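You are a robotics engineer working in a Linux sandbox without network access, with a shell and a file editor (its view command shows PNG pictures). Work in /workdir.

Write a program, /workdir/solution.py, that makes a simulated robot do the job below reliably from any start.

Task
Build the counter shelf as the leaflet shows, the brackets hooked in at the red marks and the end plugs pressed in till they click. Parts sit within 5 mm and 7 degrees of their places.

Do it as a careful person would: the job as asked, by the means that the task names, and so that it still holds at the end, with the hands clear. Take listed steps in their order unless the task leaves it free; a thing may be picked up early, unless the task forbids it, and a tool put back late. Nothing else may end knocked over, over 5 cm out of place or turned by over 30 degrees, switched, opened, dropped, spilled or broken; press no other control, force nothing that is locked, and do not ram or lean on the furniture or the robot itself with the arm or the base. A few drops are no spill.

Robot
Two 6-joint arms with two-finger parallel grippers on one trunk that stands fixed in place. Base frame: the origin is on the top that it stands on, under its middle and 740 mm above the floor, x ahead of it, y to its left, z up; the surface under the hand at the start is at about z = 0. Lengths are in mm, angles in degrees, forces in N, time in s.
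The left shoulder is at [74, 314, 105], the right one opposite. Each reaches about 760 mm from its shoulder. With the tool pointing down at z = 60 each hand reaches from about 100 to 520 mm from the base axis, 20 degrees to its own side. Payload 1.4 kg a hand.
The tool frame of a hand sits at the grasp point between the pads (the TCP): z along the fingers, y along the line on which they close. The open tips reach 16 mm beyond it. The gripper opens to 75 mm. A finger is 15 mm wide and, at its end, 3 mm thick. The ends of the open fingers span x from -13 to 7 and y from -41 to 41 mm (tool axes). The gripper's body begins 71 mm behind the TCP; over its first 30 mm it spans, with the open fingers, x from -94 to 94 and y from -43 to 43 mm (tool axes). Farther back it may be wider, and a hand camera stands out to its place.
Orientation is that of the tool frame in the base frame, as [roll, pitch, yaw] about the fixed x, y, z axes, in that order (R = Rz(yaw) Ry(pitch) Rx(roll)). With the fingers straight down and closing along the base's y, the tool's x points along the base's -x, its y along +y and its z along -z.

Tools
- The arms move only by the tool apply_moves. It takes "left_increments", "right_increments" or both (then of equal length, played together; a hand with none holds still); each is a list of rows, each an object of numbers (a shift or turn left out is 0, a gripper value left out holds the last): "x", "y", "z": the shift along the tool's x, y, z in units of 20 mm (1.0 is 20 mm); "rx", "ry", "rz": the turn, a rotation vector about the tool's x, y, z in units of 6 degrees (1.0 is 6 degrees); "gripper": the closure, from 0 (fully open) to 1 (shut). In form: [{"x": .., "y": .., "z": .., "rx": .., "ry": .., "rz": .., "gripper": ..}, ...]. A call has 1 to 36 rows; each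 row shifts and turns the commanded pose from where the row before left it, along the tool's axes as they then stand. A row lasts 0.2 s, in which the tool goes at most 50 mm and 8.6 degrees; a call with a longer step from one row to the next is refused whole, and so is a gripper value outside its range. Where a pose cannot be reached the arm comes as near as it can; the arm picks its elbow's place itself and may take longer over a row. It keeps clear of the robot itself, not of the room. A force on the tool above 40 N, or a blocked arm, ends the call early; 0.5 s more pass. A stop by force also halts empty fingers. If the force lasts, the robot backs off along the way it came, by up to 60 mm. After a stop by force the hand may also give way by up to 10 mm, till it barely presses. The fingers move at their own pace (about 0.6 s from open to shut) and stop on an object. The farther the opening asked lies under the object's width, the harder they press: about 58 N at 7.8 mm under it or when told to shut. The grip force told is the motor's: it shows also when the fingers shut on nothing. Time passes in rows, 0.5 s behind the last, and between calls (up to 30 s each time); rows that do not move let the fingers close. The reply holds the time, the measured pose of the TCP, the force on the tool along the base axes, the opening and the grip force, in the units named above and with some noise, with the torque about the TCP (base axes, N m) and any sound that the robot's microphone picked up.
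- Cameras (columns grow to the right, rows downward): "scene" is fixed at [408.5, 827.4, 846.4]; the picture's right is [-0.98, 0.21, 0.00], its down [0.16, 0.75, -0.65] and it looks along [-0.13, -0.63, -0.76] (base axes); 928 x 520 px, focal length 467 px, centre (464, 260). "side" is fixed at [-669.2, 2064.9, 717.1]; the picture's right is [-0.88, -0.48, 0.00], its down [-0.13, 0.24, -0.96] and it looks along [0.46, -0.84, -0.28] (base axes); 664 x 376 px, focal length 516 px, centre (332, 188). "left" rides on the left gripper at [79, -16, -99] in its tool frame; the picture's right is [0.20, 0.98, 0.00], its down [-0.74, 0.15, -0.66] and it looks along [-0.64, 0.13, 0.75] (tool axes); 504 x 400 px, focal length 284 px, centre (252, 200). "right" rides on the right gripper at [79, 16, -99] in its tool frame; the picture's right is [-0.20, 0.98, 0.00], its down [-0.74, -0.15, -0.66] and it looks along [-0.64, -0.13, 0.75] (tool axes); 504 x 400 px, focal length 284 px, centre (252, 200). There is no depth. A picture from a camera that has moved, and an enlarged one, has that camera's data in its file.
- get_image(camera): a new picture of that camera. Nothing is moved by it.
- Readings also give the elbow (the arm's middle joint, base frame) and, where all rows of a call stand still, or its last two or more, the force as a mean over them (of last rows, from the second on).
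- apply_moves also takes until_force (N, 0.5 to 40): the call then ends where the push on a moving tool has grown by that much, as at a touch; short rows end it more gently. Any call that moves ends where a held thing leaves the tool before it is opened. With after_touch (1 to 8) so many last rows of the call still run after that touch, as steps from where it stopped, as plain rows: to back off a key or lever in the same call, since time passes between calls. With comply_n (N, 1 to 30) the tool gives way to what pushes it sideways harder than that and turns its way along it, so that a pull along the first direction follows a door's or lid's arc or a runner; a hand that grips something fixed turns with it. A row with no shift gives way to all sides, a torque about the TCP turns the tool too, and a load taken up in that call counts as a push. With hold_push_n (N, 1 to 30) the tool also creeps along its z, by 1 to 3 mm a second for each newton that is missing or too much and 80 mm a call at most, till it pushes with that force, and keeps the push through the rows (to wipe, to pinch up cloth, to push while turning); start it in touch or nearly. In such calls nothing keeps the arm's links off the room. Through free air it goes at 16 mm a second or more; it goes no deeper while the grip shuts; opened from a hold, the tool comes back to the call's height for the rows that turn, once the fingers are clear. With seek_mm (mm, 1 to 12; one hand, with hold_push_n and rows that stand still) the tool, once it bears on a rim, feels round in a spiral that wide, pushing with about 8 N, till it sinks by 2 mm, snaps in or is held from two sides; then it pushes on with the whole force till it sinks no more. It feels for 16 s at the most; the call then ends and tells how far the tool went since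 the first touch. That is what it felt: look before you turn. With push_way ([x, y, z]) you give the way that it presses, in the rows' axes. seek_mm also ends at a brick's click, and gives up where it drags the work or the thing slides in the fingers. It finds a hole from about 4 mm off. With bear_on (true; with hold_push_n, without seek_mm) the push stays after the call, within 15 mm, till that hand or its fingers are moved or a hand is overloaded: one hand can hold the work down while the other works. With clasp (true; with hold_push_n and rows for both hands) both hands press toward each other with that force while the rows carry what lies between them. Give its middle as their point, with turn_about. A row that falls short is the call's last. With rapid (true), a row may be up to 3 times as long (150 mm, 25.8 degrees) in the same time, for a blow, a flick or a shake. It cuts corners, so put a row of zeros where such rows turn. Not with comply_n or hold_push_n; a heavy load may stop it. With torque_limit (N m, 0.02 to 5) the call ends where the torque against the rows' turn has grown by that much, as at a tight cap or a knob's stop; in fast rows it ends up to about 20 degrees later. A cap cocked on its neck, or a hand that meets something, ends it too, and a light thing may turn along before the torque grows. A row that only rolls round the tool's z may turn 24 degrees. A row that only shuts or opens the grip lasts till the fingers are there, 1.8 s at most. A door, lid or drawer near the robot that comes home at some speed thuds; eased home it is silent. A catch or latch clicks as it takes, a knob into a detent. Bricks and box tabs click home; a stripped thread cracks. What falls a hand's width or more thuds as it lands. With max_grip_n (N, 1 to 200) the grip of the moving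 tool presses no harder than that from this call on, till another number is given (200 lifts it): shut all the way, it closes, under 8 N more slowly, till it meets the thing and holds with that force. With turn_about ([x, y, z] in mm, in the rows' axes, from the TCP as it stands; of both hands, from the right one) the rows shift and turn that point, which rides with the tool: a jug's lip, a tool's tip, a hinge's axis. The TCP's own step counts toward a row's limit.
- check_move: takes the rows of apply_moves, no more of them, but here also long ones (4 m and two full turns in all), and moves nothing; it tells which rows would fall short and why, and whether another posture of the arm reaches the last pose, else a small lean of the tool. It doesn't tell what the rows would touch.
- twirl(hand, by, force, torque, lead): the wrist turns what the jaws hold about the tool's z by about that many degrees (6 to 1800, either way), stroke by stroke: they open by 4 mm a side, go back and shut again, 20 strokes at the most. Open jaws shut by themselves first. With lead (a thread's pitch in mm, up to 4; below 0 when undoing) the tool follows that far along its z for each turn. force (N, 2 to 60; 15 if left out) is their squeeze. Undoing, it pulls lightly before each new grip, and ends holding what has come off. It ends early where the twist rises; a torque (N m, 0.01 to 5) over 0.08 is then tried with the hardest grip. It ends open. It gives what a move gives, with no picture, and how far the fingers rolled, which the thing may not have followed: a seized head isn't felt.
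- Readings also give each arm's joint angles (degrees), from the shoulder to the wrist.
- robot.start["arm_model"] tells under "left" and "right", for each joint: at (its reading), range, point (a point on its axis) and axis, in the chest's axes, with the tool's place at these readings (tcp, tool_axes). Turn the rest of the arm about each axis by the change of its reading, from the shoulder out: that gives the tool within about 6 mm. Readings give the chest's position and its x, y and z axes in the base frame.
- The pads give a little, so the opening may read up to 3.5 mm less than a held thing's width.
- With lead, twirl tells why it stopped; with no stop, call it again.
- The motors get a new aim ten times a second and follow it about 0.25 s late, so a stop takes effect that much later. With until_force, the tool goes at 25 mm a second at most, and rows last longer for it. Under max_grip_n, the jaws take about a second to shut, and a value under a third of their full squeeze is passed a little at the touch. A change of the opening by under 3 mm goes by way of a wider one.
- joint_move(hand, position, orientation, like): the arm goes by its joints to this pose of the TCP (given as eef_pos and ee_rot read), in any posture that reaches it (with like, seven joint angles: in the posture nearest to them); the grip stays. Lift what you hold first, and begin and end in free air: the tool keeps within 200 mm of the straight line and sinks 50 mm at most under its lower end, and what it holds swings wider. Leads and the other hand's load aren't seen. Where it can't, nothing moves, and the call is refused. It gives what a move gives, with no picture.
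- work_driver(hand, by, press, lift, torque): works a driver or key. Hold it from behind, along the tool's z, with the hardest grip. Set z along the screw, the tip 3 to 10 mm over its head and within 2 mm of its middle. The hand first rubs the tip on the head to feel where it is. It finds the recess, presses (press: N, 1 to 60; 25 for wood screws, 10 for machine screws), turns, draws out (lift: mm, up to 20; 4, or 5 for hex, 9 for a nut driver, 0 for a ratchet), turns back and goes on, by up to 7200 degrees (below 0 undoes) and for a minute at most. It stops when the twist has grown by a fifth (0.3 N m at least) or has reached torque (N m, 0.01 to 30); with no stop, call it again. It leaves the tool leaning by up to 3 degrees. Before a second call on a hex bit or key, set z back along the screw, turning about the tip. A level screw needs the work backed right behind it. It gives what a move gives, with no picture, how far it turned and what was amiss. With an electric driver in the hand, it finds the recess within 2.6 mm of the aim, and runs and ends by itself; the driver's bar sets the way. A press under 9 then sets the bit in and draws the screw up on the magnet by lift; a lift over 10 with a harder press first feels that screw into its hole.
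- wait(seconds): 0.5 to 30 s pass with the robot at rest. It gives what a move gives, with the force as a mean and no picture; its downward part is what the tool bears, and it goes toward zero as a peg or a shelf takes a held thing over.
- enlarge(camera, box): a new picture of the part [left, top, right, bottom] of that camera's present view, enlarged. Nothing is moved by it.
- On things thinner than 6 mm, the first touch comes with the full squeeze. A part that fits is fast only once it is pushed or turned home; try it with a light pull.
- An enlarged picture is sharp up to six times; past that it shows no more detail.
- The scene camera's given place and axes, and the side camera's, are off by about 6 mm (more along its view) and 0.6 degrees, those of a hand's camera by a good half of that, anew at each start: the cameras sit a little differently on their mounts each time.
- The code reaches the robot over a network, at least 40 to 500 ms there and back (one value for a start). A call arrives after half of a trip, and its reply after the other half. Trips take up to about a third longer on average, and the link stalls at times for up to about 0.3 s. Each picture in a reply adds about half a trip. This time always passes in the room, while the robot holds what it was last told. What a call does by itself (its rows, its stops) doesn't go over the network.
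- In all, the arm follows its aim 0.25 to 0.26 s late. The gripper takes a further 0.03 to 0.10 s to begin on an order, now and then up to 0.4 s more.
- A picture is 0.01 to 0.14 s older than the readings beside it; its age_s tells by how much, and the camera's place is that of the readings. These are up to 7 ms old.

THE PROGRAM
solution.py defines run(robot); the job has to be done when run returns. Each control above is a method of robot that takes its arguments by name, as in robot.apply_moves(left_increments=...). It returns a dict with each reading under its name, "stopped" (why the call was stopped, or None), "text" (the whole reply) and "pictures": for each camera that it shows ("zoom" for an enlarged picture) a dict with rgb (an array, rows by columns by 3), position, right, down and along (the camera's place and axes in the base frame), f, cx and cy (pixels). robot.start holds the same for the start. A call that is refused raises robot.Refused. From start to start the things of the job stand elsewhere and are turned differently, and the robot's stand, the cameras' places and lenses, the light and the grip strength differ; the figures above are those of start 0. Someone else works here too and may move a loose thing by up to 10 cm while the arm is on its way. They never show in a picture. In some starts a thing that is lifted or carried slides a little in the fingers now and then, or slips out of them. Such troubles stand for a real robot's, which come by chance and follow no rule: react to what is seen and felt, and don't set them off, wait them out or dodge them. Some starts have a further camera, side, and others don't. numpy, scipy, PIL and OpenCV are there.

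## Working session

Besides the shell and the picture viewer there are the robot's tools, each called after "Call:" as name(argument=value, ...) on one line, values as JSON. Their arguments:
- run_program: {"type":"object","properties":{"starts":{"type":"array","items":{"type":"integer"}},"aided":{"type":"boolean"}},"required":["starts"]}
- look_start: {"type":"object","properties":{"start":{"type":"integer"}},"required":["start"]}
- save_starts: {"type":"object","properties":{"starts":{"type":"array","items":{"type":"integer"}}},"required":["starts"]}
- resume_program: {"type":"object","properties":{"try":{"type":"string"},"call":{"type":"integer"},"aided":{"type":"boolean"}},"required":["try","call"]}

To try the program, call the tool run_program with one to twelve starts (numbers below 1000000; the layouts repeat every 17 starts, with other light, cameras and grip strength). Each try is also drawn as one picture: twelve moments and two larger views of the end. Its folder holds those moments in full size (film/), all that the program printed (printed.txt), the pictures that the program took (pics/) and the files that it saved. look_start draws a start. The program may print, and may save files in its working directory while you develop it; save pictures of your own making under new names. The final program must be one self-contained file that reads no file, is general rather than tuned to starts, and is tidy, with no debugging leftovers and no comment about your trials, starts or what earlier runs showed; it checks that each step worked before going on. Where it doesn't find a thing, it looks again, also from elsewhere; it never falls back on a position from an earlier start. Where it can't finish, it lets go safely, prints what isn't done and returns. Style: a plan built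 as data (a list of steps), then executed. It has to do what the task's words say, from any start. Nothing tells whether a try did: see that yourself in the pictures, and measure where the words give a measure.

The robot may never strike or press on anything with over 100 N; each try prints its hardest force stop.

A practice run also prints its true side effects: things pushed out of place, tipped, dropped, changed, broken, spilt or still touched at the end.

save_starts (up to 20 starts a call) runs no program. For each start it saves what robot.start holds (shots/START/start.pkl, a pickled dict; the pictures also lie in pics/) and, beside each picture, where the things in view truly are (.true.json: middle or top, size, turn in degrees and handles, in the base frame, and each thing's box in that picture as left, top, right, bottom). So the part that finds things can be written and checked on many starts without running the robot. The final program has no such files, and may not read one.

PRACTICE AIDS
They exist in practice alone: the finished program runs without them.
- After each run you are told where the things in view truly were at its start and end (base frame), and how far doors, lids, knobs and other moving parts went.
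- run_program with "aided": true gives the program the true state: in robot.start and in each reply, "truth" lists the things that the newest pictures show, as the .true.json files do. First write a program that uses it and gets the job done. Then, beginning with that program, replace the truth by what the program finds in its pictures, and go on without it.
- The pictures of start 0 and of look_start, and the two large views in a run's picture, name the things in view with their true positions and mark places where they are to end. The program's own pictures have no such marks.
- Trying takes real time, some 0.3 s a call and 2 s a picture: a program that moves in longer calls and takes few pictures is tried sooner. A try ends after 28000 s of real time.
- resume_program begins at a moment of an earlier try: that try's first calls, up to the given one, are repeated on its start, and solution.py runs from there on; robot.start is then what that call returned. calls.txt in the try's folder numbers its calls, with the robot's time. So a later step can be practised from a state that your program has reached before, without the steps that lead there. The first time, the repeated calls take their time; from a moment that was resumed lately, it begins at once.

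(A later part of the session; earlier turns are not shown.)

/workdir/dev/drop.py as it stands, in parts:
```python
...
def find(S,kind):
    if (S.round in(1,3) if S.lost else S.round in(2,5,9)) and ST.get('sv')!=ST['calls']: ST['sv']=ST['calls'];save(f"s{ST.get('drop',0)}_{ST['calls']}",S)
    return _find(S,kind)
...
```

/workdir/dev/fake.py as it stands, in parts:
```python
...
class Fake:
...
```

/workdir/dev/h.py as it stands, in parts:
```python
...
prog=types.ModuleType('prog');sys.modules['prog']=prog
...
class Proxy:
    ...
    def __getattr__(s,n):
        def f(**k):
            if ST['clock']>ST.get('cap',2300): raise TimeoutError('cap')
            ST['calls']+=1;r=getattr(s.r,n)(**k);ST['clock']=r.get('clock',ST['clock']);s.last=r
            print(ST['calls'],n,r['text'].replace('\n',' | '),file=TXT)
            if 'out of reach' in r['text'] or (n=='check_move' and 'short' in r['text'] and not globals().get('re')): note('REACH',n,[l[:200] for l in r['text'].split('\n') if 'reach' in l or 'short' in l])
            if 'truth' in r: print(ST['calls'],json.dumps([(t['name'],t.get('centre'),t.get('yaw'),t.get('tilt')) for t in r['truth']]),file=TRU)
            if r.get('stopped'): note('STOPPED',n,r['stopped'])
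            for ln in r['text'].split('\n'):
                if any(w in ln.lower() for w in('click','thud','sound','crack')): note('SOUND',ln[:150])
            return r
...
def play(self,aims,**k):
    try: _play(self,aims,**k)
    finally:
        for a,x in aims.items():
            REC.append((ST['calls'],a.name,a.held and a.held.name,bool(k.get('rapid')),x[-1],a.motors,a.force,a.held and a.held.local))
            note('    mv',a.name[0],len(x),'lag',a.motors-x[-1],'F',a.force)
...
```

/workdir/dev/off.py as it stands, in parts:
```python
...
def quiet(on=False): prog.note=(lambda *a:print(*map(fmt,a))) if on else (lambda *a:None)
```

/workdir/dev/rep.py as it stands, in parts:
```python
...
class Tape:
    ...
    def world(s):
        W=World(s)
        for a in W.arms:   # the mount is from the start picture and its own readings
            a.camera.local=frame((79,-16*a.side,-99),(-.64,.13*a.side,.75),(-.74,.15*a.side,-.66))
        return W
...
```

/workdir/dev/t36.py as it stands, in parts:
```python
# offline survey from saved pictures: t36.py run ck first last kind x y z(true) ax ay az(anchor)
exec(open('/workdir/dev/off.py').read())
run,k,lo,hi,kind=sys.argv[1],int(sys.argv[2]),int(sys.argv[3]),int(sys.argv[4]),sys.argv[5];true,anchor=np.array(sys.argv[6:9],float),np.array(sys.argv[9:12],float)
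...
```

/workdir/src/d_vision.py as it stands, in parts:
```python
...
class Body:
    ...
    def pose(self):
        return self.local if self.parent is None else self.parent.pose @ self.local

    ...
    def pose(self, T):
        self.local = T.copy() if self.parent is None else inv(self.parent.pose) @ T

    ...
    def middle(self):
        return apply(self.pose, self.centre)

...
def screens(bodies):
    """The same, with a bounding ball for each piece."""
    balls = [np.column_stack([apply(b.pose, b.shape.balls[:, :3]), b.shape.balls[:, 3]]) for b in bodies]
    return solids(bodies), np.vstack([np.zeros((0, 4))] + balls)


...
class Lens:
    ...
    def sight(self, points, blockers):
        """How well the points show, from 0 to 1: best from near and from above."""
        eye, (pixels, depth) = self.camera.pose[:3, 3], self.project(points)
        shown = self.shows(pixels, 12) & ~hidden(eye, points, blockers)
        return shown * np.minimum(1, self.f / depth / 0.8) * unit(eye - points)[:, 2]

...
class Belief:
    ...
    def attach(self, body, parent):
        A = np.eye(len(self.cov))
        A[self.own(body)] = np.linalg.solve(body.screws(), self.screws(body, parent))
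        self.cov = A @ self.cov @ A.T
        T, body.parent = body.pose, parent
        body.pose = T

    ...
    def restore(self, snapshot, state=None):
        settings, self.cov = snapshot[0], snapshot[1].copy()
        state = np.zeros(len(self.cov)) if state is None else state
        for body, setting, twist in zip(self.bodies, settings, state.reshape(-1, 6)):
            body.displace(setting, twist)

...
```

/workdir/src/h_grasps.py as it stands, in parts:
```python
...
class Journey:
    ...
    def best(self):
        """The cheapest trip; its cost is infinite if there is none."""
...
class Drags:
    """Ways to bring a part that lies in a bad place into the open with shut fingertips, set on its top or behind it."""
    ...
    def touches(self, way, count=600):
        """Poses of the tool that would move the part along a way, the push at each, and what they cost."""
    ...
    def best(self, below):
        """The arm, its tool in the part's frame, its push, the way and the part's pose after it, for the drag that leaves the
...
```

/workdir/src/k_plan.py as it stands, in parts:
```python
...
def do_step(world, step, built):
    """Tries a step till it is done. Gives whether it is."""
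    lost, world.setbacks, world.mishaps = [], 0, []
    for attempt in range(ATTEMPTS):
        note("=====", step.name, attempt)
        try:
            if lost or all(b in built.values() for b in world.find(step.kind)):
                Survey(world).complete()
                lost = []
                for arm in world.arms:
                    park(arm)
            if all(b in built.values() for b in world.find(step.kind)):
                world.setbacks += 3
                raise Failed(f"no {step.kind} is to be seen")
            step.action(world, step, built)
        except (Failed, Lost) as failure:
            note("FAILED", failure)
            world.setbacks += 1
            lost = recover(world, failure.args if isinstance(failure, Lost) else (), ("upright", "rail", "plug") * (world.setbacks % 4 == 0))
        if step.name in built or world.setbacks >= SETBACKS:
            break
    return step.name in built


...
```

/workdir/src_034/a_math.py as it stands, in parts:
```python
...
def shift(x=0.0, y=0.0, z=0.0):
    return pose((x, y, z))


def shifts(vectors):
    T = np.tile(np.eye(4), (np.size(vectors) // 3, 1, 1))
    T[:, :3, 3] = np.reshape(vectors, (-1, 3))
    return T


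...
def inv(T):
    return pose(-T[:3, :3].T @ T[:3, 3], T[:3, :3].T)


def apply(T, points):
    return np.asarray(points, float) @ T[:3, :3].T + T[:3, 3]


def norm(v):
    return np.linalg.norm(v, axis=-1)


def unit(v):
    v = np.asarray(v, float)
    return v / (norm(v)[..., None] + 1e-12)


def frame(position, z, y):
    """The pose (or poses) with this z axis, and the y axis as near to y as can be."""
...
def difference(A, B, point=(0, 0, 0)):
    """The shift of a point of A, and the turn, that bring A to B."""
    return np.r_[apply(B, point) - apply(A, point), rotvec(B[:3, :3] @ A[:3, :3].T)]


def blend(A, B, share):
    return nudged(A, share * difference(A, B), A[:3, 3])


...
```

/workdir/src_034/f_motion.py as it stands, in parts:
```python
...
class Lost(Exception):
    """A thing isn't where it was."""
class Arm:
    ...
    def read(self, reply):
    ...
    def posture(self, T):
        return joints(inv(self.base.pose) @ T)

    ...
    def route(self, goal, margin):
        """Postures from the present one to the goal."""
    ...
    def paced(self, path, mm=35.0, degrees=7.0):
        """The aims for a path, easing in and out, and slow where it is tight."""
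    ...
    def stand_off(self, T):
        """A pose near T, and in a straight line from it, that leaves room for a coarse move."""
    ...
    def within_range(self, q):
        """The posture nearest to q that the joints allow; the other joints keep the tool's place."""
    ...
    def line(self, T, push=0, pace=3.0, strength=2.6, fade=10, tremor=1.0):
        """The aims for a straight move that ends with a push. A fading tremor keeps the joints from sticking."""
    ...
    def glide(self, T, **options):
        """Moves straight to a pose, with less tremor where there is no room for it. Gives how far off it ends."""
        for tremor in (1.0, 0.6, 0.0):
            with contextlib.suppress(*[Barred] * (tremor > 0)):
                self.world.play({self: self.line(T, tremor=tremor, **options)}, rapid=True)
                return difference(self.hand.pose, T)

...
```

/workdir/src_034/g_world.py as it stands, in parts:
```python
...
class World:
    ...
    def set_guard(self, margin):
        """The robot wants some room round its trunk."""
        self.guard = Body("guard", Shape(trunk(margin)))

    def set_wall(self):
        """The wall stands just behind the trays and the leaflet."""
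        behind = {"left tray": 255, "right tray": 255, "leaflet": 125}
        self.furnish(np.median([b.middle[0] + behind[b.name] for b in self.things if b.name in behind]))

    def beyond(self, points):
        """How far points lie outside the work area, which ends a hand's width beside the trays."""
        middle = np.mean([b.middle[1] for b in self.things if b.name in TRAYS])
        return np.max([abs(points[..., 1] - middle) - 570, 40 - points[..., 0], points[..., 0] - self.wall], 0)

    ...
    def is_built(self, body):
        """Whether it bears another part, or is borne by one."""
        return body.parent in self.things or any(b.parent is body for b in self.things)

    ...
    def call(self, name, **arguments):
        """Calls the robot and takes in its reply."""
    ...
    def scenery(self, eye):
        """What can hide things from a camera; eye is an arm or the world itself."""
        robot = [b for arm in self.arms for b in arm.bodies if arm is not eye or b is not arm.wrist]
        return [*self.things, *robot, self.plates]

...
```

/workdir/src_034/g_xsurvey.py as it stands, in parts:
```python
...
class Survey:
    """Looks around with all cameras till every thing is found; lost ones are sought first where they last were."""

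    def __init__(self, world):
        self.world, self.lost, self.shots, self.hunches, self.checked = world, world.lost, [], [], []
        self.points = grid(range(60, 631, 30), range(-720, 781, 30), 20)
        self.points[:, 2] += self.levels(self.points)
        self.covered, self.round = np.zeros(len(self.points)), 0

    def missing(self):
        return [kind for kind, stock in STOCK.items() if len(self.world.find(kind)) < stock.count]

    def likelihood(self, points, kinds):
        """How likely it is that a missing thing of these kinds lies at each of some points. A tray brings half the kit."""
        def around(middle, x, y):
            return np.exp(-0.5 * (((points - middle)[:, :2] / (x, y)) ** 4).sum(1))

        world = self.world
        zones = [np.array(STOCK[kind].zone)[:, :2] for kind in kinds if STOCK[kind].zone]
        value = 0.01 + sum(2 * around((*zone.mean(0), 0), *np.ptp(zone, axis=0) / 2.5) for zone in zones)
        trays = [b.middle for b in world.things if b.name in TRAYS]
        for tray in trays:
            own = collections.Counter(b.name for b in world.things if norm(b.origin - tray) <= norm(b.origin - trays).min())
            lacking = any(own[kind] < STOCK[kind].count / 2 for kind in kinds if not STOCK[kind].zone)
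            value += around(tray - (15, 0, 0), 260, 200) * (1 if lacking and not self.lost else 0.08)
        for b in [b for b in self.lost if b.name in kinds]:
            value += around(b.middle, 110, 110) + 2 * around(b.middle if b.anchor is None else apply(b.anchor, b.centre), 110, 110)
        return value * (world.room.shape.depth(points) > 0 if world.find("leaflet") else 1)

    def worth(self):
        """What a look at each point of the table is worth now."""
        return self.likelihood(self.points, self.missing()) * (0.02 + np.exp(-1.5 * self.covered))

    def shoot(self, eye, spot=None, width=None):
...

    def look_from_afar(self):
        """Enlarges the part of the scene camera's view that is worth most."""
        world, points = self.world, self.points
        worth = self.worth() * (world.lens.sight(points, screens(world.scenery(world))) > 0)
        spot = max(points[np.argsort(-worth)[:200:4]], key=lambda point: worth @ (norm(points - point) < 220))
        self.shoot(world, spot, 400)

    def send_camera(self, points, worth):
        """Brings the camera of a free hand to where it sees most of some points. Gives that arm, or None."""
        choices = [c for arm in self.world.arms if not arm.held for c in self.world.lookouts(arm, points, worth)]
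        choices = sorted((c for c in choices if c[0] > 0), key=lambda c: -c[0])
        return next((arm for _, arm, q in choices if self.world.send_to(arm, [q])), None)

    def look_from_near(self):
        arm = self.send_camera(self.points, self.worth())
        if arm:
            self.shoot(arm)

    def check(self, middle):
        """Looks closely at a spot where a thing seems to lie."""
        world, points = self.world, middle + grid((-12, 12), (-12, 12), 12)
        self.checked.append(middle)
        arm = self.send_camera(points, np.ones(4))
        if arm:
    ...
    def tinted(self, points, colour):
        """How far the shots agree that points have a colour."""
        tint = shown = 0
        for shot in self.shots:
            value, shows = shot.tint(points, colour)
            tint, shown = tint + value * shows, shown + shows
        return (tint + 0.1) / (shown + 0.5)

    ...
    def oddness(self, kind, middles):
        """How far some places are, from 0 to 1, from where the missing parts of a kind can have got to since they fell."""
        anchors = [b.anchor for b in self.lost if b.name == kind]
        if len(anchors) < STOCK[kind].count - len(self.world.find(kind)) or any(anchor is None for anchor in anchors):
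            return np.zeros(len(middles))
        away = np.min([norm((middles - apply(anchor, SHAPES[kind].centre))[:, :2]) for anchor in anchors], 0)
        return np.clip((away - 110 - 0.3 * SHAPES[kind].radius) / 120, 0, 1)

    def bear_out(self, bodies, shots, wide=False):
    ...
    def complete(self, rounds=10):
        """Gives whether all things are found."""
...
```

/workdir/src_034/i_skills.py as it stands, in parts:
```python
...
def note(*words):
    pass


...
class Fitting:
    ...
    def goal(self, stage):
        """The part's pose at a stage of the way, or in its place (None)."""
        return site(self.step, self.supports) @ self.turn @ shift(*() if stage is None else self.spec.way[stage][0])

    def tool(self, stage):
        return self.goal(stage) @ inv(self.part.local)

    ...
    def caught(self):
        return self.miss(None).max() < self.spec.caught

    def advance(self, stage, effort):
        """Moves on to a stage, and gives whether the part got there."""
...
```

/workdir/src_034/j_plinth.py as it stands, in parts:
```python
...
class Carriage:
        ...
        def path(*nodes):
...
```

```bash
cd /workdir && python3 - <<'E'
import sys;sys.path.insert(0,'/workdir/dev');from rp import rep
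rep('f_mo','''    def line(self, T, push=0, pace=3.0, strength=2.6, fade=10, tremor=1.0):
        """The aims for a straight move that ends with a push. A fading tremor keeps the joints from sticking."""
        start = self.hand.pose
        way = difference(start, T)
        count = int(max(norm(way[:3]), 3 * norm(way[3:])) / pace) + 1
        q = self.posture(np.array([blend(start, T, (k + 1) / count) for k in range(count)]) @ inv(self.hand.local))
        q = np.array([self.within_range(p) for p in q])
''','''    def line(self, T, push=0, pace=3.0, strength=2.6, fade=10, tremor=1.0, via=()):
        """The aims for straight moves that end with a push. A fading tremor keeps the joints from sticking."""
        poses = []
        for start, end in zip([self.hand.pose, *via], [*via, T]):
            way = difference(start, end)
            count = int(max(norm(way[:3]), 3 * norm(way[3:])) / pace) + 1
            poses += [blend(start, end, (k + 1) / count) for k in range(count)]
        q = np.array([self.within_range(p) for p in self.posture(np.array(poses) @ inv(self.hand.local))])
''',
'''    def learn(self, T, share=0.45):''','''    def rub(self, T, push, **options):
        """Glides to a pose, bearing on with a push all the way."""
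        try:
            self.carrying = push
            return self.glide(T, **options)
        finally:
            self.carrying = np.zeros(3)

    def learn(self, T, share=0.45):''')
rep('i_sk','''    try:
        arm.carrying = push + max(0.4 * norm(push), 0.6) * unit(way)
        note("rub", arm.glide(shift(*way) @ T, strength=1.5, fade=4), arm.force)
    finally:
        arm.carrying = np.zeros(3)
''','''    note("rub", arm.rub(shift(*way) @ T, push + max(0.4 * norm(push), 0.6) * unit(way), strength=1.5, fade=4), arm.force)
''',
'''    def push_in(self):
        """Follows the way. Where it is held up, it comes back out and gives False."""
        last = len(self.spec.way) - 1
        for stage in range(last if self.caught() else 1, last + 1):
            if not (self.advance(stage, 1) or (stage == last and self.advance(stage, 2))):
''','''    def feel_about(self):
        """Bears lightly on the rim of the opening and rubs to and fro, for the part to find its way in."""
        start, side = self.tool(0), self.goal(0)[:3, 0]
        ahead = unit(self.tool(1)[:3, 3] - start[:3, 3])
        T = shift(*ahead * (ahead @ (self.arm.hand.pose - start)[:3, 3])) @ start
        zigzag = np.array([(-3, 0), (3, 0), (3, 2), (-3, 2), (-3, -2), (3, -2)]) @ [side, np.cross(ahead, side)]
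        with contextlib.suppress(Failed):
            note("feel", self.arm.rub(T, 1.5 * ahead, via=shifts(zigzag) @ T, pace=0.7, strength=2, fade=2), self.arm.force)

    def push_in(self):
        """Follows the way. Where it is held up, it comes back out and gives False."""
        last = len(self.spec.way) - 1
        for stage in range(last if self.caught() else 1, last + 1):
            there = self.advance(stage, 1)
            if not there and stage == 1:
                self.feel_about()
            if not (there or (stage in (1, last) and self.advance(stage, 2))):
''')
rep('h_gr','''        tools = frame(spots, RANDOM.normal((0, 0, -1), (0.5, 0.5, 0), (count, 3)), RANDOM.standard_normal((count, 3))) @ shift(z=-16)
''','''        leans = RANDOM.standard_normal((count, 3)) * RANDOM.choice((0.5, 0.5, 1.3), (count, 1)) * (1, 1, 0)
        tools = frame(spots, leans - (0, 0, 1), RANDOM.standard_normal((count, 3))) @ shift(z=-16)
''','def touches(self, way, count=600)','def touches(self, way, count=900)')
E
grep -n "def shifts" -A5 src/a_math.py; grep -n "carrying" src/*.py; grep -n "stage" runs/034_start*/log.txt | grep -v "stage [12] 1 \[[0-3]\.[0-9] [0-3]\.[0-9] [0-3]\.[0-9]\]" | cut -c1-110 | head -70
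```

```text
41:def shifts(vectors):
42-    T = np.tile(np.eye(4), (np.size(vectors) // 3, 1, 1))
43-    T[:, :3, 3] = np.reshape(vectors, (-1, 3))
44-    return T
45-
46-
src/f_motion.py:31:        self.motors, self.command, self.bias, self.carrying = None, None, np.zeros(6), np.zeros(3)
src/f_motion.py:301:        aims, limit = np.array([self.aim(p, self.carrying) for p in q]), friction(q[-1])
src/f_motion.py:303:        pushing = np.linspace(aims[-1], self.aim(q[-1], self.carrying + push), 5 if np.any(push) else 1)
src/f_motion.py:324:            self.carrying = push
src/f_motion.py:327:            self.carrying = np.zeros(3)
src/j_plinth.py:114:        self.world.play({arm: arm.line(T @ grasp.pose, -arm.carrying * landing, strength=2, fade=6) for arm, grasp in holds.items()}, rapid=True)
src/j_plinth.py:126:            arm.carrying = np.array([0, 0, PARTS["plinth"].weight / 2])
src/j_plinth.py:128:            world.play({arm: arm.led([arm.aim(q, arm.carrying) for q in arm.posture(path[path[:, 2, 3] > 14] @ grasp.pose)]) for arm, grasp in holds.items()})
src/j_plinth.py:136:                arm.carrying = np.zeros(3)
runs/034_start137/log.txt:517:  682 c364 stage 1 1 [2.4 9.8 3.4] [-3.5 0.3 -0.3]
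runs/034_start137/log.txt:543:  710 c390 stage 1 1 [3.8 9.6 2.6] [-3.4 0.6 -1.6]
runs/034_start137/log.txt:898: 1299 c741 stage 1 1 [2.6 4.8 1.0] [-1.8 1.9 0.1]
runs/034_start140/log.txt:270:  301 c153 stage 1 1 [2.7 8.1 13.0] [-0.9 -0.4 2.5]
runs/034_start140/log.txt:579:  738 c451 stage 1 1 [4.7 3.1 3.5] [-0.2 -0.1 -2.9]
runs/034_start140/log.txt:718:  920 c582 stage 1 1 [2.6 8.1 5.2] [-3.0 0.1 -1.6]
runs/034_start140/log.txt:1253: 1684 c1100 stage 1 1 [6.2 1.3 14.5] [0.9 0.2 6.6]
runs/034_start140/log.txt:1263: 1684 c1105 stage 1 2 [7.9 1.1 16.2] [0.9 0.2 6.6]
runs/034_start141/log.txt:617:  768 c407 stage 1 1 [3.7 9.8 3.3] [-4.5 1.0 0.4]
runs/034_start141/log.txt:648:  801 c438 stage 1 1 [2.8 9.5 2.7] [-3.3 0.2 -1.1]
runs/034_start141/log.txt:1304: 1800 c1074 stage 1 2 [0.1 0.5 2.8] [-0.1 0.6 2.6]
runs/034_start142/log.txt:605:  637 c374 stage 1 1 [1.4 10.4 7.4] [-2.1 0.1 -2.1]
runs/034_start142/log.txt:985: 1105 c749 stage 1 1 [3.1 7.9 3.0] [-2.9 1.2 -1.9]
runs/034_start142/log.txt:1009: 1124 c772 stage 1 1 [4.2 8.0 3.7] [-0.7 -0.9 -2.1]
runs/034_start142/log.txt:1033: 1144 c795 stage 1 1 [3.2 7.8 2.7] [-0.5 -1.8 -1.7]
runs/034_start142/log.txt:1052: 1158 c813 stage 1 1 [4.9 7.7 3.2] [-3.4 0.7 -1.0]
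runs/034_start142/log.txt:1084: 1183 c842 stage 1 1 [1.6 7.0 7.9] [-1.6 -0.3 -1.5]
runs/034_start142/log.txt:1108: 1202 c865 stage 1 1 [4.0 7.9 0.1] [-0.8 -0.2 -2.3]
runs/034_start142/log.txt:1141: 1233 c897 stage 1 1 [3.0 7.9 0.6] [-0.6 -0.9 -0.5]
runs/034_start142/log.txt:1172: 1261 c927 stage 1 1 [4.5 7.7 4.8] [-0.9 -2.0 -0.7]
runs/034_start142/log.txt:1206: 1290 c958 stage 1 1 [3.3 7.6 1.6] [-3.9 1.0 -0.5]
runs/034_start142/log.txt:1230: 1308 c981 stage 1 1 [3.3 7.6 3.5] [-0.3 -0.9 -1.6]
runs/034_start142/log.txt:1249: 1322 c999 stage 1 1 [3.8 7.4 1.6] [-0.8 -1.5 -0.7]
runs/034_start142/log.txt:1273: 1341 c1022 stage 1 1 [4.8 7.4 1.5] [-1.4 -0.2 -1.3]
runs/034_start144/log.txt:1139: 1300 c863 stage 1 1 [2.3 1.4 4.3] [0.1 0.0 -1.5]
runs/034_start144/log.txt:1681: 1919 c1277 stage 1 1 [2.4 0.2 8.6] [-0.2 -0.9 2.5]
runs/034_start144/log.txt:1687: 1924 c1283 stage 1 2 [2.0 1.3 8.5] [-0.2 -1.1 5.6]
runs/034_start145/log.txt:1070: 1250 c860 stage 1 1 [2.5 5.6 11.7] [-1.1 -0.3 4.6]
runs/034_start145/log.txt:1078: 1257 c868 stage 1 2 [0.1 0.9 0.2] [0.5 -0.2 6.3]
runs/034_start145/log.txt:1179: 1401 c962 stage 1 1 [0.9 21.4 1.3] [-0.3 0.3 1.1]
runs/034_start145/log.txt:1189: 1413 c970 stage 1 2 [1.1 3.0 0.1] [-4.1 -0.5 4.5]
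runs/034_start145/log.txt:1313: 1595 c1093 stage 1 1 [0.4 2.9 8.4] [-0.7 -0.8 2.9]
runs/034_start145/log.txt:1320: 1601 c1100 stage 1 2 [0.2 0.2 2.1] [1.1 0.7 3.1]
runs/034_start146/log.txt:866:  902 c472 stage 1 1 [5.6 9.4 4.4] [-6.7 0.2 -1.1]
runs/034_start146/log.txt:1082: 1186 c678 stage 1 1 [1.9 1.1 6.2] [0.8 -0.3 -1.6]
runs/034_start146/log.txt:1609: 1824 c1101 stage 1 1 [1.4 1.8 5.3] [1.0 0.5 -1.4]
runs/034_start148/log.txt:369:  424 c262 stage 1 1 [0.2 10.3 8.6] [-3.4 -0.5 -1.5]
runs/034_start148/log.txt:405:  461 c298 stage 1 1 [1.0 10.5 7.3] [-2.1 -0.1 -0.3]
runs/034_start148/log.txt:437:  496 c330 stage 1 1 [3.3 10.1 5.8] [-4.0 -0.2 -0.5]
runs/034_start148/log.txt:464:  518 c355 stage 1 1 [3.4 10.3 8.7] [-4.9 0.1 -1.1]
runs/034_start148/log.txt:499:  557 c388 stage 1 1 [1.1 10.1 8.0] [-5.7 -0.3 -1.4]
runs/034_start148/log.txt:833:  989 c709 stage 1 1 [1.3 6.1 2.6] [-0.9 -0.9 -0.1]
runs/034_start150/log.txt:721:  974 c592 stage 1 1 [2.8 6.9 2.4] [-3.1 0.2 -2.0]
runs/034_start150/log.txt:759: 1012 c629 stage 1 1 [2.4 8.9 0.5] [-2.0 -1.8 0.4]
runs/034_start150/log.txt:794: 1049 c664 stage 1 1 [3.2 7.5 1.8] [-0.9 0.0 -2.1]
runs/034_start150/log.txt:822: 1079 c692 stage 1 1 [3.7 8.7 1.4] [-2.3 -0.5 -0.7]
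runs/034_start150/log.txt:865: 1136 c732 stage 1 1 [3.6 8.4 1.2] [-0.9 0.4 -2.0]
runs/034_start150/log.txt:898: 1172 c765 stage 1 1 [3.6 9.1 0.2] [-1.1 0.0 -0.7]
runs/034_start150/log.txt:926: 1202 c793 stage 1 1 [3.2 8.9 0.3] [-1.3 0.4 -1.0]
runs/034_start150/log.txt:961: 1238 c828 stage 1 1 [4.0 8.6 1.1] [-0.7 0.4 -2.6]
runs/034_start151/log.txt:977: 1235 c554 stage 1 1 [2.7 15.2 19.3] [-3.6 -0.3 0.0]
runs/034_start151/log.txt:1013: 1292 c587 stage 1 1 [1.3 8.8 3.4] [-0.2 1.2 -2.8]
runs/034_start152/log.txt:772:  879 c640 stage 1 1 [1.3 1.5 5.9] [-0.8 0.2 -3.1]
```

```bash
cd /workdir && python3 - <<'E'
import sys;sys.path.insert(0,'/workdir/dev');from rp import rep
rep('g_xs','''    """Looks around with all cameras till every thing is found; lost ones are sought first where they last were."""

    def __init__(self, world):
        self.world, self.lost, self.shots, self.hunches, self.checked = world, world.lost, [], [], []
''','''    """Looks around with all cameras till every thing is found; lost ones are sought first where they last were.

    Looking closely, it goes over the dark places with enlarged pictures, as a small dark part hardly shows there otherwise.
    """

    def __init__(self, world, closely=False):
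        self.world, self.lost, self.shots, self.hunches, self.checked = world, world.lost, [], [], []
        self.closely, self.dark = closely, 1.0
''',
'''            value += around(b.middle, 110, 110) + 2 * around(b.middle if b.anchor is None else apply(b.anchor, b.centre), 110, 110)
''','''            fall = b.middle if b.anchor is None else apply(b.anchor, b.centre)
            value += around(b.middle, 110, 110) + 2 * around(fall, *[self.scatter(fall)] * 2)
''',
'''    def likelihood(self, points, kinds):''','''    def scatter(self, point):
        """How far a part may well bounce and roll that falls from a point."""
        return max(110, 50 + 0.3 * point[2]) * (1 + 0.4 * self.closely)

    def likelihood(self, points, kinds):''',
'''        return self.likelihood(self.points, self.missing()) * (0.02 + np.exp(-1.5 * self.covered))
''','''        return self.likelihood(self.points, self.missing()) * (0.02 + np.exp(-1.5 * self.covered)) * self.dark
''',
'''        away = np.min([norm((middles - apply(anchor, SHAPES[kind].centre))[:, :2]) for anchor in anchors], 0)
        return np.clip((away - 110 - 0.3 * SHAPES[kind].radius) / 120, 0, 1)
''','''        away = np.min([norm((middles - fall)[:, :2]) - self.scatter(fall) for fall in (apply(T, SHAPES[kind].centre) for T in anchors)], 0)
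        return np.clip((away - 0.3 * SHAPES[kind].radius) / 120, 0, 1)
''',
'''        spot = max(points[np.argsort(-worth)[:200:4]], key=lambda point: worth @ (norm(points - point) < 220))
        self.shoot(world, spot, 400)
''','''        self.shoot(world, self.richest(worth, 220), 400)
''','''        world, points = self.world, self.points
        worth = self.worth() * (world.lens.sight(points, screens(world.scenery(world))) > 0)
''','''        world = self.world
        worth = self.worth() * (world.lens.sight(self.points, screens(world.scenery(world))) > 0)
''',
'''    def look_from_afar(self):''','''    def richest(self, worth, radius):
        """The point around which most is to be gained."""
        return max(self.points[np.argsort(-worth)[:200:2]], key=lambda point: worth @ (norm(self.points - point) < radius))

    def look_from_afar(self):''',
'''        arm = self.send_camera(self.points, self.worth())
        if arm:
            self.shoot(arm)
''','''        arm = self.send_camera(self.points, self.worth())
        if arm and self.closely:
            for _ in range(2):
                worth = self.worth() * arm.lens.sight(self.points, screens(self.world.scenery(arm)))
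                self.shoot(arm, self.richest(worth, 90), 170)
            self.dark = 0.25 + self.tinted(self.points, GREY)
        elif arm:
            self.shoot(arm)
''')
rep('k_pl','''    lost, world.setbacks, world.mishaps = [], 0, []
''','''    lost, closely, world.setbacks, world.mishaps = [], False, 0, []
''','''                Survey(world).complete()
''','''                Survey(world, closely).complete()
''','''            if all(b in built.values() for b in world.find(step.kind)):
                world.setbacks += 3
''','''            closely = all(b in built.values() for b in world.find(step.kind)) and not closely and bool(built)
            if all(b in built.values() for b in world.find(step.kind)):
                world.setbacks += 2
''')
E
cat dev/drop.py
```

```text
# drop test: parts are let fall on their way, then found and fetched again
exec(open('/workdir/dev/h.py').read())
View.__getstate__=lambda s:{k:v for k,v in s.__dict__.items() if k not in('gx','gy','colour','distance')}
def _ss(s,d):
    c=d['claimed'];View.__init__(s,dict(rgb=d['rgb'],f=d['f'],cx=0,cy=0),d['camera']);s.__dict__.update(d)
View.__setstate__=_ss
TR={'t':{}}
def truth_now(W,kind):
    out=[]
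    for e in ('scene','left','right'):
        out+=[(tuple(t['centre']),t['yaw'],t['tilt']) for t in W.robot.get_image(camera=e).get('truth',[]) if kind in t['name']]
    return sorted(set(out))
_find=Survey.find
def find(S,kind):
    if (S.round in(1,3) if S.lost else S.round in(2,5,9)) and ST.get('sv')!=ST['calls']: ST['sv']=ST['calls'];save(f"s{ST.get('drop',0)}_{ST['calls']}",S)
    return _find(S,kind)
Survey.find=find
class Done(Exception): pass
def virtual(W,kind):
    y=np.mean([b.middle[1] for b in W.things if b.name in TRAYS]);T=level(321,y-np.clip(y,-45,45),0,-90);s=RANDOM.choice((-1,1));h=RANDOM.choice((128,0)) if kind!='board' else 128
    return T@{'bracket':shift(120*s,45,119.5+h),'board':shift(0,-5,119.5+h),'rail':shift(0,-43,128.7+h),'plug':shift(120*s,55,297.5),'upright':shift(120*s,55,90)}[kind]
def drop(W,arm,goal):
    part=arm.held;aims=arm.paced(arm.route(goal,22));k=max(2,int(len(aims)*RANDOM.uniform(.15,1)))
    W.play({arm:aims[:k]});arm.held=None;W.belief.attach(part,None);part.anchor=part.pose;note('DROP from',part.middle,part.pose[2,:3])
    W.call('apply_moves',**{arm.name+'_increments':[{'gripper':0.}]});arm.shut=False;ST['drop']=ST.get('drop',0)+1
    raise Lost(part)
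def trial(W,kind,dropit):
    """get one part of a kind into a hold that suits a virtual place"""
    place=virtual(W,kind);state={'dropped':not dropit};t0=ST['clock']
    parts=W.find(kind);mine=min(parts,key=lambda b:norm(b.middle-b.origin)*0+(-1000*bool(W.holder(b))-500*bool(flat_side(b)) if not dropit else -1000*bool(W.holder(b))+RANDOM.random()))
    built={i:b for i,b in enumerate(parts) if b is not mine}
    def action(W,step,built):
        trip=choose(W,step,place,built)
        if not state['dropped'] and trip.legs:
            leg=trip.legs[0]
            if not leg.arm.held: pick(leg,trip.part)
            arm=leg.arm;state['dropped']=True
            q=arm.posture(place@shift(*PARTS[kind].way[0][0])@turn(z=0)@inv(arm.held.local))
            if not arm.leeway(q)>2 or arm.sweep(q,arm.q)<150:
                for _ in range(300):
                    T=shift(*RANDOM.uniform((220,-350,130),(450,450,300))-arm.hand.pose[:3,3])@nudged(arm.hand.pose,np.r_[0,0,0,RANDOM.normal(0,30,3)],arm.hand.pose[:3,3]);q=arm.posture(T)
                    if arm.leeway(q)>5 and arm.room(q,W.blockers(arm),load=arm.load())[0]>24: break
            try: drop(W,arm,q)
            finally: ST['want']=kind
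        if ST.pop('want',None) or W.setbacks: note('TRUTH',truth_now(W,kind),'belief',trip.part.middle,trip.part.pose[2,:3])
        if fetch(W,trip):
            arm=trip.legs[-1].arm;approach(arm,trip.place@shift(*PARTS[kind].way[0][0])@inv(arm.held.local));check_hold(arm);built['x']=trip.part
    note('#####',kind,'drop' if dropit else 'as it lies');save(f"t{ST['calls']}",W,built)
    ok=_step(W,Step('x',action,kind),built);note('RESULT',kind,ok,'setbacks',W.setbacks,'time',ST['clock']-t0)
    if not ok: note('TRUTH',truth_now(W,kind))
    return ok
def tests(robot,seq):
    W=World(robot);get_ready(W);Survey(W).complete()
    for a in W.arms: park(a)
    for kind,dropit in seq:
        for a in W.arms:
            if a.held and (a.held.name!=kind or not dropit):
                lost=recover(W,clear=PARTS);note('aside',[b.name for b in lost]);Survey(W).complete()
                for b in W.arms: park(b)
        if W.find(kind): trial(W,kind,dropit)
```

```bash
cd /workdir && export OMP_NUM_THREADS=1 && cat dev/fk2.py && cat solution.py && sed -i "s/ST.get('cap',2300)/ST.get('cap',3000)/" dev/h.py && cat > dev/h35.py <<'E'
# full run; the first plug is let fall once on its way up, to practise finding it again
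exec(open('/workdir/dev/h.py').read())
_app=prog.approach
def approach(arm,T):
    part=arm.held
    if part and part.name=='plug' and T[2,3]>270 and not ST.get('dropped') and ST['clock']<1900:
        ST['dropped']=1;W=arm.world;aims=arm.paced(arm.route(arm.posture(arm.stand_off(T)),22));k=max(2,int(len(aims)*RANDOM.uniform(.5,1)))
        W.play({arm:aims[:k]});arm.held=None;W.belief.attach(part,None);part.anchor=part.pose;note('TESTDROP from',part.middle)
        W.call('apply_moves',**{arm.name+'_increments':[{'gripper':0.}]});arm.shut=False
        raise Lost(part)
    return _app(arm,T)
prog.approach=approach
E
time python3 dev/fk2.py 6; tail -5 /tmp/start6/log.txt; grep -c "=====" /tmp/start6/log.txt
```

```text
# offline run of the whole plan with truth instead of the survey, no vision
import sys,os,json
sys.path.insert(0,'/workdir/dev');from fake import *
Fake.wait=lambda s,**k:s.reply()
n=int(sys.argv[1]);os.makedirs(f'/tmp/start{n}',exist_ok=True);os.chdir(f'/tmp/start{n}');open('log.txt','w')
g={};exec(open('/workdir/dev/h.py').read(),g);R=Fake(n%17);P=g['prog'];np=P.np
P.World.digest=lambda s,e,v,wanted=(),**k:list(wanted);P.World.find_fingers=lambda s,a:True;P.Fitting.miss=(lambda f:lambda s,k:f(s,k) if k is None else np.zeros(3))(P.Fitting.miss);P.is_seated=(lambda f:lambda p,T:f(p,T) or P.norm(p.pose[:3,3]-T[:3,3])<25)(P.is_seated);P.Fitting.press=(lambda f:lambda s:f(s) or True)(P.Fitting.press)
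def so(leg,part,f=P.shut_on): R.w=float(leg.grasp.width);f(leg,part)
P.shut_on=so;P.View.__init__=lambda s,p,c:(P.Lens.__init__(s,p,c),setattr(s,'rgb',np.zeros((2,2,3))))[0]
def complete(S):
    W=S.world
    if W.things:
        for b in list(S.lost): S.adopt(W.add(b.name,b.pose,(2,2)))
        return
    if len(sys.argv)>2: W0,_=g['restore'](f'/workdir/runs/{sys.argv[2]}/ck_s.pkl',None);bodies=W0.things
    else: bodies=g['truth_bodies'](json.load(open(f'/workdir/shots/truth{n%17}.json')))
    for b in bodies: W.add(b.name,b.pose,(1,.3))
    c=np.mean([b.middle for b in W.things if 'tray' in b.name],0);W.furnish(c[0]+255)
    if not W.find('leaflet'): W.add('leaflet',P.level(c[0]+130,c[1],0,-90),(1,1))
P.Survey.complete=complete
g['run'](R);print('time',R.t)
exec(open('/workdir/dev/h.py').read())
Not done: upper right bracket, upper board, upper rail, left plug, right plug.
time 945.7999999999998
  943 c700 [603.0 403.0 7.0] inf inf []
  943 c700 [603.0 403.0 7.0] inf inf []
  943 c700 FAILED <prog.Body object at 0x7ff6031e64e0>
  943 c700    why Lost ['bracket'] ['fit_part', 'fetch']
  946 c708 END cpu 104.64 MB 260
22
real	1m46.120s
user	1m44.721s
sys	0m0.784s
```

```bash
cd /workdir && grep "=====\|why\|drag\|inf\|Error" /tmp/start6/log.txt | cut -c1-150 | head -60; diff src_034/h_grasps.py src/h_grasps.py
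```

```text
   22 c14 ===== plinth 0
  198 c107 ===== left upright 0
  302 c184 ===== right upright 0
  412 c259 ===== lower left bracket 0
  501 c333 ===== lower right bracket 0
  583 c400 ===== lower board 0
  682 c474 ===== lower rail 0
  759 c537 ===== upper left bracket 0
  759 c537 [603.0 403.0 7.0] inf inf []
  923 c648 ===== upper right bracket 0
  923 c648 [603.0 403.0 7.0] inf inf []
  923 c648 [603.0 403.0 7.0] inf inf []
  923 c648 [603.0 403.0 7.0] inf inf []
  923 c648    why Lost ['bracket'] ['fit_part', 'fetch']
  925 c652 ===== upper right bracket 1
  925 c652 [603.0 403.0 7.0] inf inf []
  925 c652 [603.0 403.0 7.0] inf inf []
  925 c652 [603.0 403.0 7.0] inf inf []
  925 c652    why Lost ['bracket'] ['fit_part', 'fetch']
  926 c656 ===== upper right bracket 2
  926 c656 [603.0 403.0 7.0] inf inf []
  926 c656 [603.0 403.0 7.0] inf inf []
  926 c656 [603.0 403.0 7.0] inf inf []
  926 c656    why Lost ['bracket'] ['fit_part', 'fetch']
  928 c660 ===== upper right bracket 3
  928 c660 [603.0 403.0 7.0] inf inf []
  928 c660 [603.0 403.0 7.0] inf inf []
  928 c660 [603.0 403.0 7.0] inf inf []
  928 c660    why Lost ['bracket'] ['fit_part', 'fetch']
  929 c664 ===== upper right bracket 4
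  929 c664 [603.0 403.0 7.0] inf inf []
  929 c664 [603.0 403.0 7.0] inf inf []
  929 c664 [603.0 403.0 7.0] inf inf []
  929 c664    why Lost ['bracket'] ['fit_part', 'fetch']
  931 c668 ===== upper right bracket 5
  931 c668 [603.0 403.0 7.0] inf inf []
  931 c668 [603.0 403.0 7.0] inf inf []
  931 c668 [603.0 403.0 7.0] inf inf []
  931 c668    why Lost ['bracket'] ['fit_part', 'fetch']
  932 c672 ===== upper right bracket 6
  932 c672 [603.0 403.0 7.0] inf inf []
  932 c672 [603.0 403.0 7.0] inf inf []
  932 c672 [603.0 403.0 7.0] inf inf []
  932 c672    why Lost ['bracket'] ['fit_part', 'fetch']
  934 c676 ===== upper right bracket 7
  934 c676 [603.0 403.0 7.0] inf inf []
  934 c676 [603.0 403.0 7.0] inf inf []
  934 c676 [603.0 403.0 7.0] inf inf []
  934 c676    why Lost ['bracket'] ['fit_part', 'fetch']
  935 c680 ===== upper right bracket 8
  935 c680 [603.0 403.0 7.0] inf inf []
  935 c680 [603.0 403.0 7.0] inf inf []
  935 c680 [603.0 403.0 7.0] inf inf []
  935 c680    why Lost ['bracket'] ['fit_part', 'fetch']
  937 c684 ===== upper right bracket 9
  937 c684 [603.0 403.0 7.0] inf inf []
  937 c684 [603.0 403.0 7.0] inf inf []
  937 c684 [603.0 403.0 7.0] inf inf []
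  937 c684    why Lost ['bracket'] ['fit_part', 'fetch']
  938 c688 ===== upper right bracket 10
21c21
<                       for point in points for angle in range(0, 360, 5 if shape.radius < 30 else 10) for flip in (1, -1)])
---
>                       for point in points for angle in range(0, 360, 5 if kind in ("plug", "board") else 10) for flip in (1, -1)])
73c73
< def ease(arm, holds, stations, blockers):
---
> def ease(arm, holds, stations, blockers, swerve=0):
76c76,77
<     A station is (the part's pose, the extra opening, how far the hand stands back).
---
>     A station is (the part's pose, the extra opening, how far the hand stands back); swerve: the degrees by which a joint may
>     fall short as the hand backs away.
79c80
<     slack = arm.leeway(q).min(0)
---
>     slack = (arm.leeway(q) + [[swerve * back / BACK] for _, _, back in stations]).min(0)
131c132
< def place_ease(arm, holds, kind, place, without=()):
---
> def place_ease(arm, holds, kind, place, without, give=0):
133c134
<     blockers = arm.world.blockers(arm, [*without, *arm.other.bodies])
---
>     blockers = arm.world.blockers(arm, [*without, *arm.other.bodies]) + (0, 0, 0, give)
135c136
<     return np.array([ease(arm, holds, [(W, 0, 0) for W in way_in(kind, T)] + grip_stations(T), blockers) for T in places]) * ~holds.rough
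---
>     return np.array([ease(arm, holds, [(W, 0, 0) for W in way_in(kind, T)] + grip_stations(T), blockers, 4 + give) for T in places]) * ~holds.rough
202a204
>         give = np.clip(world.setbacks - 2, 0, 4)
208c210
<                 taking, entries, spares = pick_ease(arm, holds, part, np.clip(world.setbacks - 2, 0, 4))
---
>                 taking, entries, spares = pick_ease(arm, holds, part, give)
215c217,218
<             costs = 1.5 * cost_of(place_ease(arm, holds, part.name, place, [part])) + [self.drawbacks(arm, place @ turn(z=a)) for a in turns]
---
>             costs = 1.5 * cost_of(place_ease(arm, holds, part.name, place, [part], give / 2))
>             costs += [self.drawbacks(arm, place @ turn(z=angle)) for angle in turns]
281c284,285
<         yield self.starts[arm].min() + ASIDE, [(arm, self.starts[arm].argmin())]
---
>         if np.isfinite(list(self.ends.values())).any():
>             yield self.starts[arm].min() + ASIDE, [(arm, self.starts[arm].argmin())]
294c298
<         return Trip(cost, cost, self.part)
---
>         return Trip(cost, np.min(list(self.starts.values())), self.part)
331c335
<     def touches(self, way, count=600):
---
>     def touches(self, way, count=900):
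340c344,345
<         tools = frame(spots, RANDOM.normal((0, 0, -1), (0.5, 0.5, 0), (count, 3)), RANDOM.standard_normal((count, 3))) @ shift(z=-16)
---
>         leans = RANDOM.standard_normal((count, 3)) * RANDOM.choice((0.5, 0.5, 1.3), (count, 1)) * (1, 1, 0)
>         tools = frame(spots, leans - (0, 0, 1), RANDOM.standard_normal((count, 3))) @ shift(z=-16)
```

```bash
cd /workdir && export OMP_NUM_THREADS=1 && cat > dev/t37.py <<'E'
exec(open('/workdir/dev/off.py').read())
R=Fake(6);W,built=restore('/tmp/start6/ck_8.pkl',Proxy(R));quiet(True)
part=[b for b in W.find('bracket') if b not in built.values()][0]
print(part.pose.round(2),[(b.name,b.middle.round()) for b in W.things if not W.is_built(b)])
for margin in (11,5,0):
    W.set_wall();W.set_guard(margin);D=Drags(W,part);print(margin,len(D.ways),np.c_[D.ways[:,:2],D.costs][np.argsort(D.costs)[:12]].round(1).tolist(),W.beyond(apply(part.pose,part.shape.corners)).max())
    print(D.best(np.inf))
E
python3 dev/t37.py; grep -n "def set_wall" -B2 -A32 src/g_world.py; grep -n "def furnish" -A14 src/g_world.py
```

```text
[[  0.     0.86   0.52 655.15]
 [ -0.     0.52  -0.86 410.03]
 [ -1.     0.     0.     7.  ]
 [  0.     0.     0.     1.  ]] [('bracket', array([603., 403.,   7.])), ('board', array([381., 490.,  56.])), ('rail', array([ 467., -417.,    6.])), ('plug', array([322., 540.,  12.])), ('plug', array([ 264., -310.,   20.])), ('right tray', array([ 381., -268.,   21.])), ('left tray', array([381., 408.,  21.])), ('leaflet', array([508.,  73., 133.]))]
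11 50 [[-183.8, 183.8, 1.1], [-146.8, 209.7, 1.1], [-128.5, 183.5, 1.1], [-164.6, 196.1, 1.1], [-146.6, 174.7, 1.2], [-144.5, 206.4, 1.2], [-162.0, 193.0, 1.2], [-149.1, 177.7, 1.3], [-110.0, 190.5, 1.3], [-142.2, 203.1, 1.3], [-144.0, 171.6, 1.3], [-137.7, 196.6, 1.3]] 25.462758688299004
None
5 50 [[-178.2, 178.2, 1.1], [-183.8, 183.8, 1.1], [-146.8, 209.7, 1.1], [-130.8, 186.8, 1.2], [-104.0, 180.1, 1.2], [-164.6, 196.1, 1.2], [-159.4, 190.0, 1.2], [-162.0, 193.0, 1.2], [-167.1, 199.2, 1.3], [-86.2, 184.9, 1.3], [-122.0, 211.3, 1.3], [-120.0, 207.8, 1.3]] 25.462758688299004
None
0 50 [[-199.2, 167.1, 1.0], [-181.0, 181.0, 1.0], [-106.0, 183.6, 1.1], [-146.8, 209.7, 1.1], [-151.7, 180.8, 1.1], [-154.3, 183.9, 1.1], [-167.1, 199.2, 1.1], [-130.8, 186.8, 1.2], [-142.2, 203.1, 1.2], [-135.4, 193.3, 1.3], [-146.6, 174.7, 1.3], [-123.9, 176.9, 1.3]] 25.462758688299004
None
37-        self.guard = Body("guard", Shape(trunk(margin)))
38-
39:    def set_wall(self):
40-        """The wall stands just behind the trays and the leaflet."""
41-        behind = {"left tray": 255, "right tray": 255, "leaflet": 125}
42-        self.furnish(np.median([b.middle[0] + behind[b.name] for b in self.things if b.name in behind]))
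43-
44-    def beyond(self, points):
45-        """How far points lie outside the work area, which ends a hand's width beside the trays."""
46-        middle = np.mean([b.middle[1] for b in self.things if b.name in TRAYS])
47-        return np.max([abs(points[..., 1] - middle) - 570, 40 - points[..., 0], points[..., 0] - self.wall], 0)
48-
49-    def add(self, kind, T, spread, parent=None):
50-        body = Body(kind, SHAPES[kind], T, parent)
51-        self.things.append(body)
52-        self.belief.loosen(body, spread, upright_axes(body))
53-        return body
54-
55-    def find(self, kind):
56-        return [b for b in self.things if b.name == kind]
57-
58-    def remove(self, body):
59-        self.belief.forget(body)
60-        self.things.remove(body)
61-
62-    def holder(self, body):
63-        return next((arm for arm in self.arms if arm.held is body), None)
64-
65-    def is_built(self, body):
66-        """Whether it bears another part, or is borne by one."""
67-        return body.parent in self.things or any(b.parent is body for b in self.things)
68-
69-    def blockers(self, arm, without=()):
70-        """All that an arm must keep clear of."""
71-        things = [b for b in self.things if b is not arm.held]
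30:    def furnish(self, wall, *unexplored):
31-        """Higher up, where the wrists come, the wall is given a wider berth."""
32-        boxes = [box((wall, wall + 80), 1200, (0, 900)), box((wall - 18, wall), 1200, (170, 900)), *unexplored]
33-        self.wall, self.room = wall, Body("room", Shape([(corners, GREY, 0) for corners in boxes] + trunk(0)))
34-
35-    def set_guard(self, margin):
36-        """The robot wants some room round its trunk."""
37-        self.guard = Body("guard", Shape(trunk(margin)))
38-
39-    def set_wall(self):
40-        """The wall stands just behind the trays and the leaflet."""
41-        behind = {"left tray": 255, "right tray": 255, "leaflet": 125}
42-        self.furnish(np.median([b.middle[0] + behind[b.name] for b in self.things if b.name in behind]))
43-
44-    def beyond(self, points):
```

```bash
cd /workdir && export OMP_NUM_THREADS=1 && grep -n "def cheapest" -A6 src/h_grasps.py; grep -n "def truth_bodies" -A26 dev/lib.py; python3 - <<'E'
import sys;sys.path.insert(0,'/workdir/dev');from rp import rep
rep('h_gr','3 * self.costs, np.inf), 12):','3 * self.costs, np.inf), 12 + 4 * self.world.setbacks):')
E
sed -i 's/^for margin in (11,5,0):/W.setbacks=10\nfor margin in (11,):/' dev/t37.py; time python3 dev/t37.py | tail -9; grep -n "drag" runs/034_start142/log.txt runs/033*/log.txt| head -20 | cut -c1-170
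```

```text
143:def cheapest(costs, count):
144-    """The indices of a varied lot of low costs."""
145-    order = np.argsort(costs + 0.35 * RANDOM.random(len(costs)))
146-    return order[np.isfinite(costs[order])][:count]
147-
148-
149-class Meetings:
32:def truth_bodies(truth):
33-    out=[]
34-    for t in truth:
35-        k=t['name'].split()[-1]
36-        if k=='tray': k='left tray' if t['centre'][1]>0 else 'right tray'
37-        if k not in SHAPES: continue
38-        R=turn(z=t['yaw']);tilt=t['tilt']
39-        if k=='upright': R=R@turn(x=-90)
40-        elif k=='board': R=R@turn(x=-90)
41-        elif k=='rail' and tilt>45: R=R@turn(x=90)
42-        elif k=='bracket' and tilt>45: R=turn(z=t['yaw']-90+27.2)@turn(y=90)
43-        elif k=='bracket': R=R@turn(x=tilt)
44-        b=Body(k,SHAPES[k],shift(*t['centre'])@R@shift(*-SHAPES[k].centre));b.odd=(k=='bracket' and 0<tilt) or (k=='rail' and tilt>45)
45-        out.append(b)
46-    return out
 [  0.     0.     0.     1.  ]] [('bracket', array([603., 403.,   7.])), ('board', array([381., 490.,  56.])), ('rail', array([ 467., -417.,    6.])), ('plug', array([322., 540.,  12.])), ('plug', array([ 264., -310.,   20.])), ('right tray', array([ 381., -268.,   21.])), ('left tray', array([381., 408.,  21.])), ('leaflet', array([508.,  73., 133.]))]
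11 50 [[-183.8, 183.8, 1.1], [-146.8, 209.7, 1.1], [-128.5, 183.5, 1.1], [-164.6, 196.1, 1.1], [-146.6, 174.7, 1.2], [-144.5, 206.4, 1.2], [-162.0, 193.0, 1.2], [-149.1, 177.7, 1.3], [-110.0, 190.5, 1.3], [-142.2, 203.1, 1.3], [-144.0, 171.6, 1.3], [-137.7, 196.6, 1.3]] 25.462758688299004
(<prog.Arm object at 0x7f8a911f5810>, array([[  0.59,  -0.22,   0.78, -19.27],
       [ -0.42,   0.74,   0.52, -58.59],
       [ -0.69,  -0.63,   0.35, -38.3 ],
       [  0.  ,   0.  ,   0.  ,   1.  ]]), array([ 0., -0., -4.]), array([-23.91,  -2.09,   0.  ]), array([[  0.  ,   0.86,   0.52, 631.24],
       [ -0.  ,   0.52,  -0.86, 407.94],
       [ -1.  ,   0.  ,   0.  ,   7.  ],
       [  0.  ,   0.  ,   0.  ,   1.  ]]))
runs/034_start142/log.txt:1380: 1474 c1125 drag left [0.7 0.0 -0.7] [605.4 398.8 5.0] [-0.0 -0.0 -4.0] [-6.8 -14.5 0.0]
runs/034_start142/log.txt:1439: 1539 c1157 drag left [0.4 0.2 -0.9] [607.1 399.9 6.8] [0.0 0.0 -4.0] [-15.5 -4.1 0.0]
runs/033_start119/log.txt:811:  810 c560 drag left [0.3 -0.3 -0.9] [502.9 385.2 36.6] [0.3 0.2 -4.0] [-103.9 60.0 0.0]
runs/033_start125/log.txt:952: 1178 c778 drag left [0.4 -0.2 -0.9] [605.4 402.4 5.7] [-0.0 0.0 -4.0] [-15.8 2.8 0.0]
runs/033_start130/log.txt:484:  496 c275 drag right [0.2 -0.2 -0.9] [369.8 -299.2 24.1] [0.0 -0.0 -0.0] [35.5 -6.3 0.0]
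runs/033_start130/log.txt:540:  549 c305 drag right [0.2 -0.1 -1.0] [396.3 -301.3 24.2] [0.2 1.7 -3.6] [-10.3 12.3 0.0]
runs/033_start130/log.txt:612:  615 c343 drag right [0.2 -0.1 -1.0] [395.7 -300.7 23.8] [0.2 2.2 -3.3] [-29.5 20.6 0.0]
real	0m5.767s
user	0m5.613s
sys	0m0.148s
```

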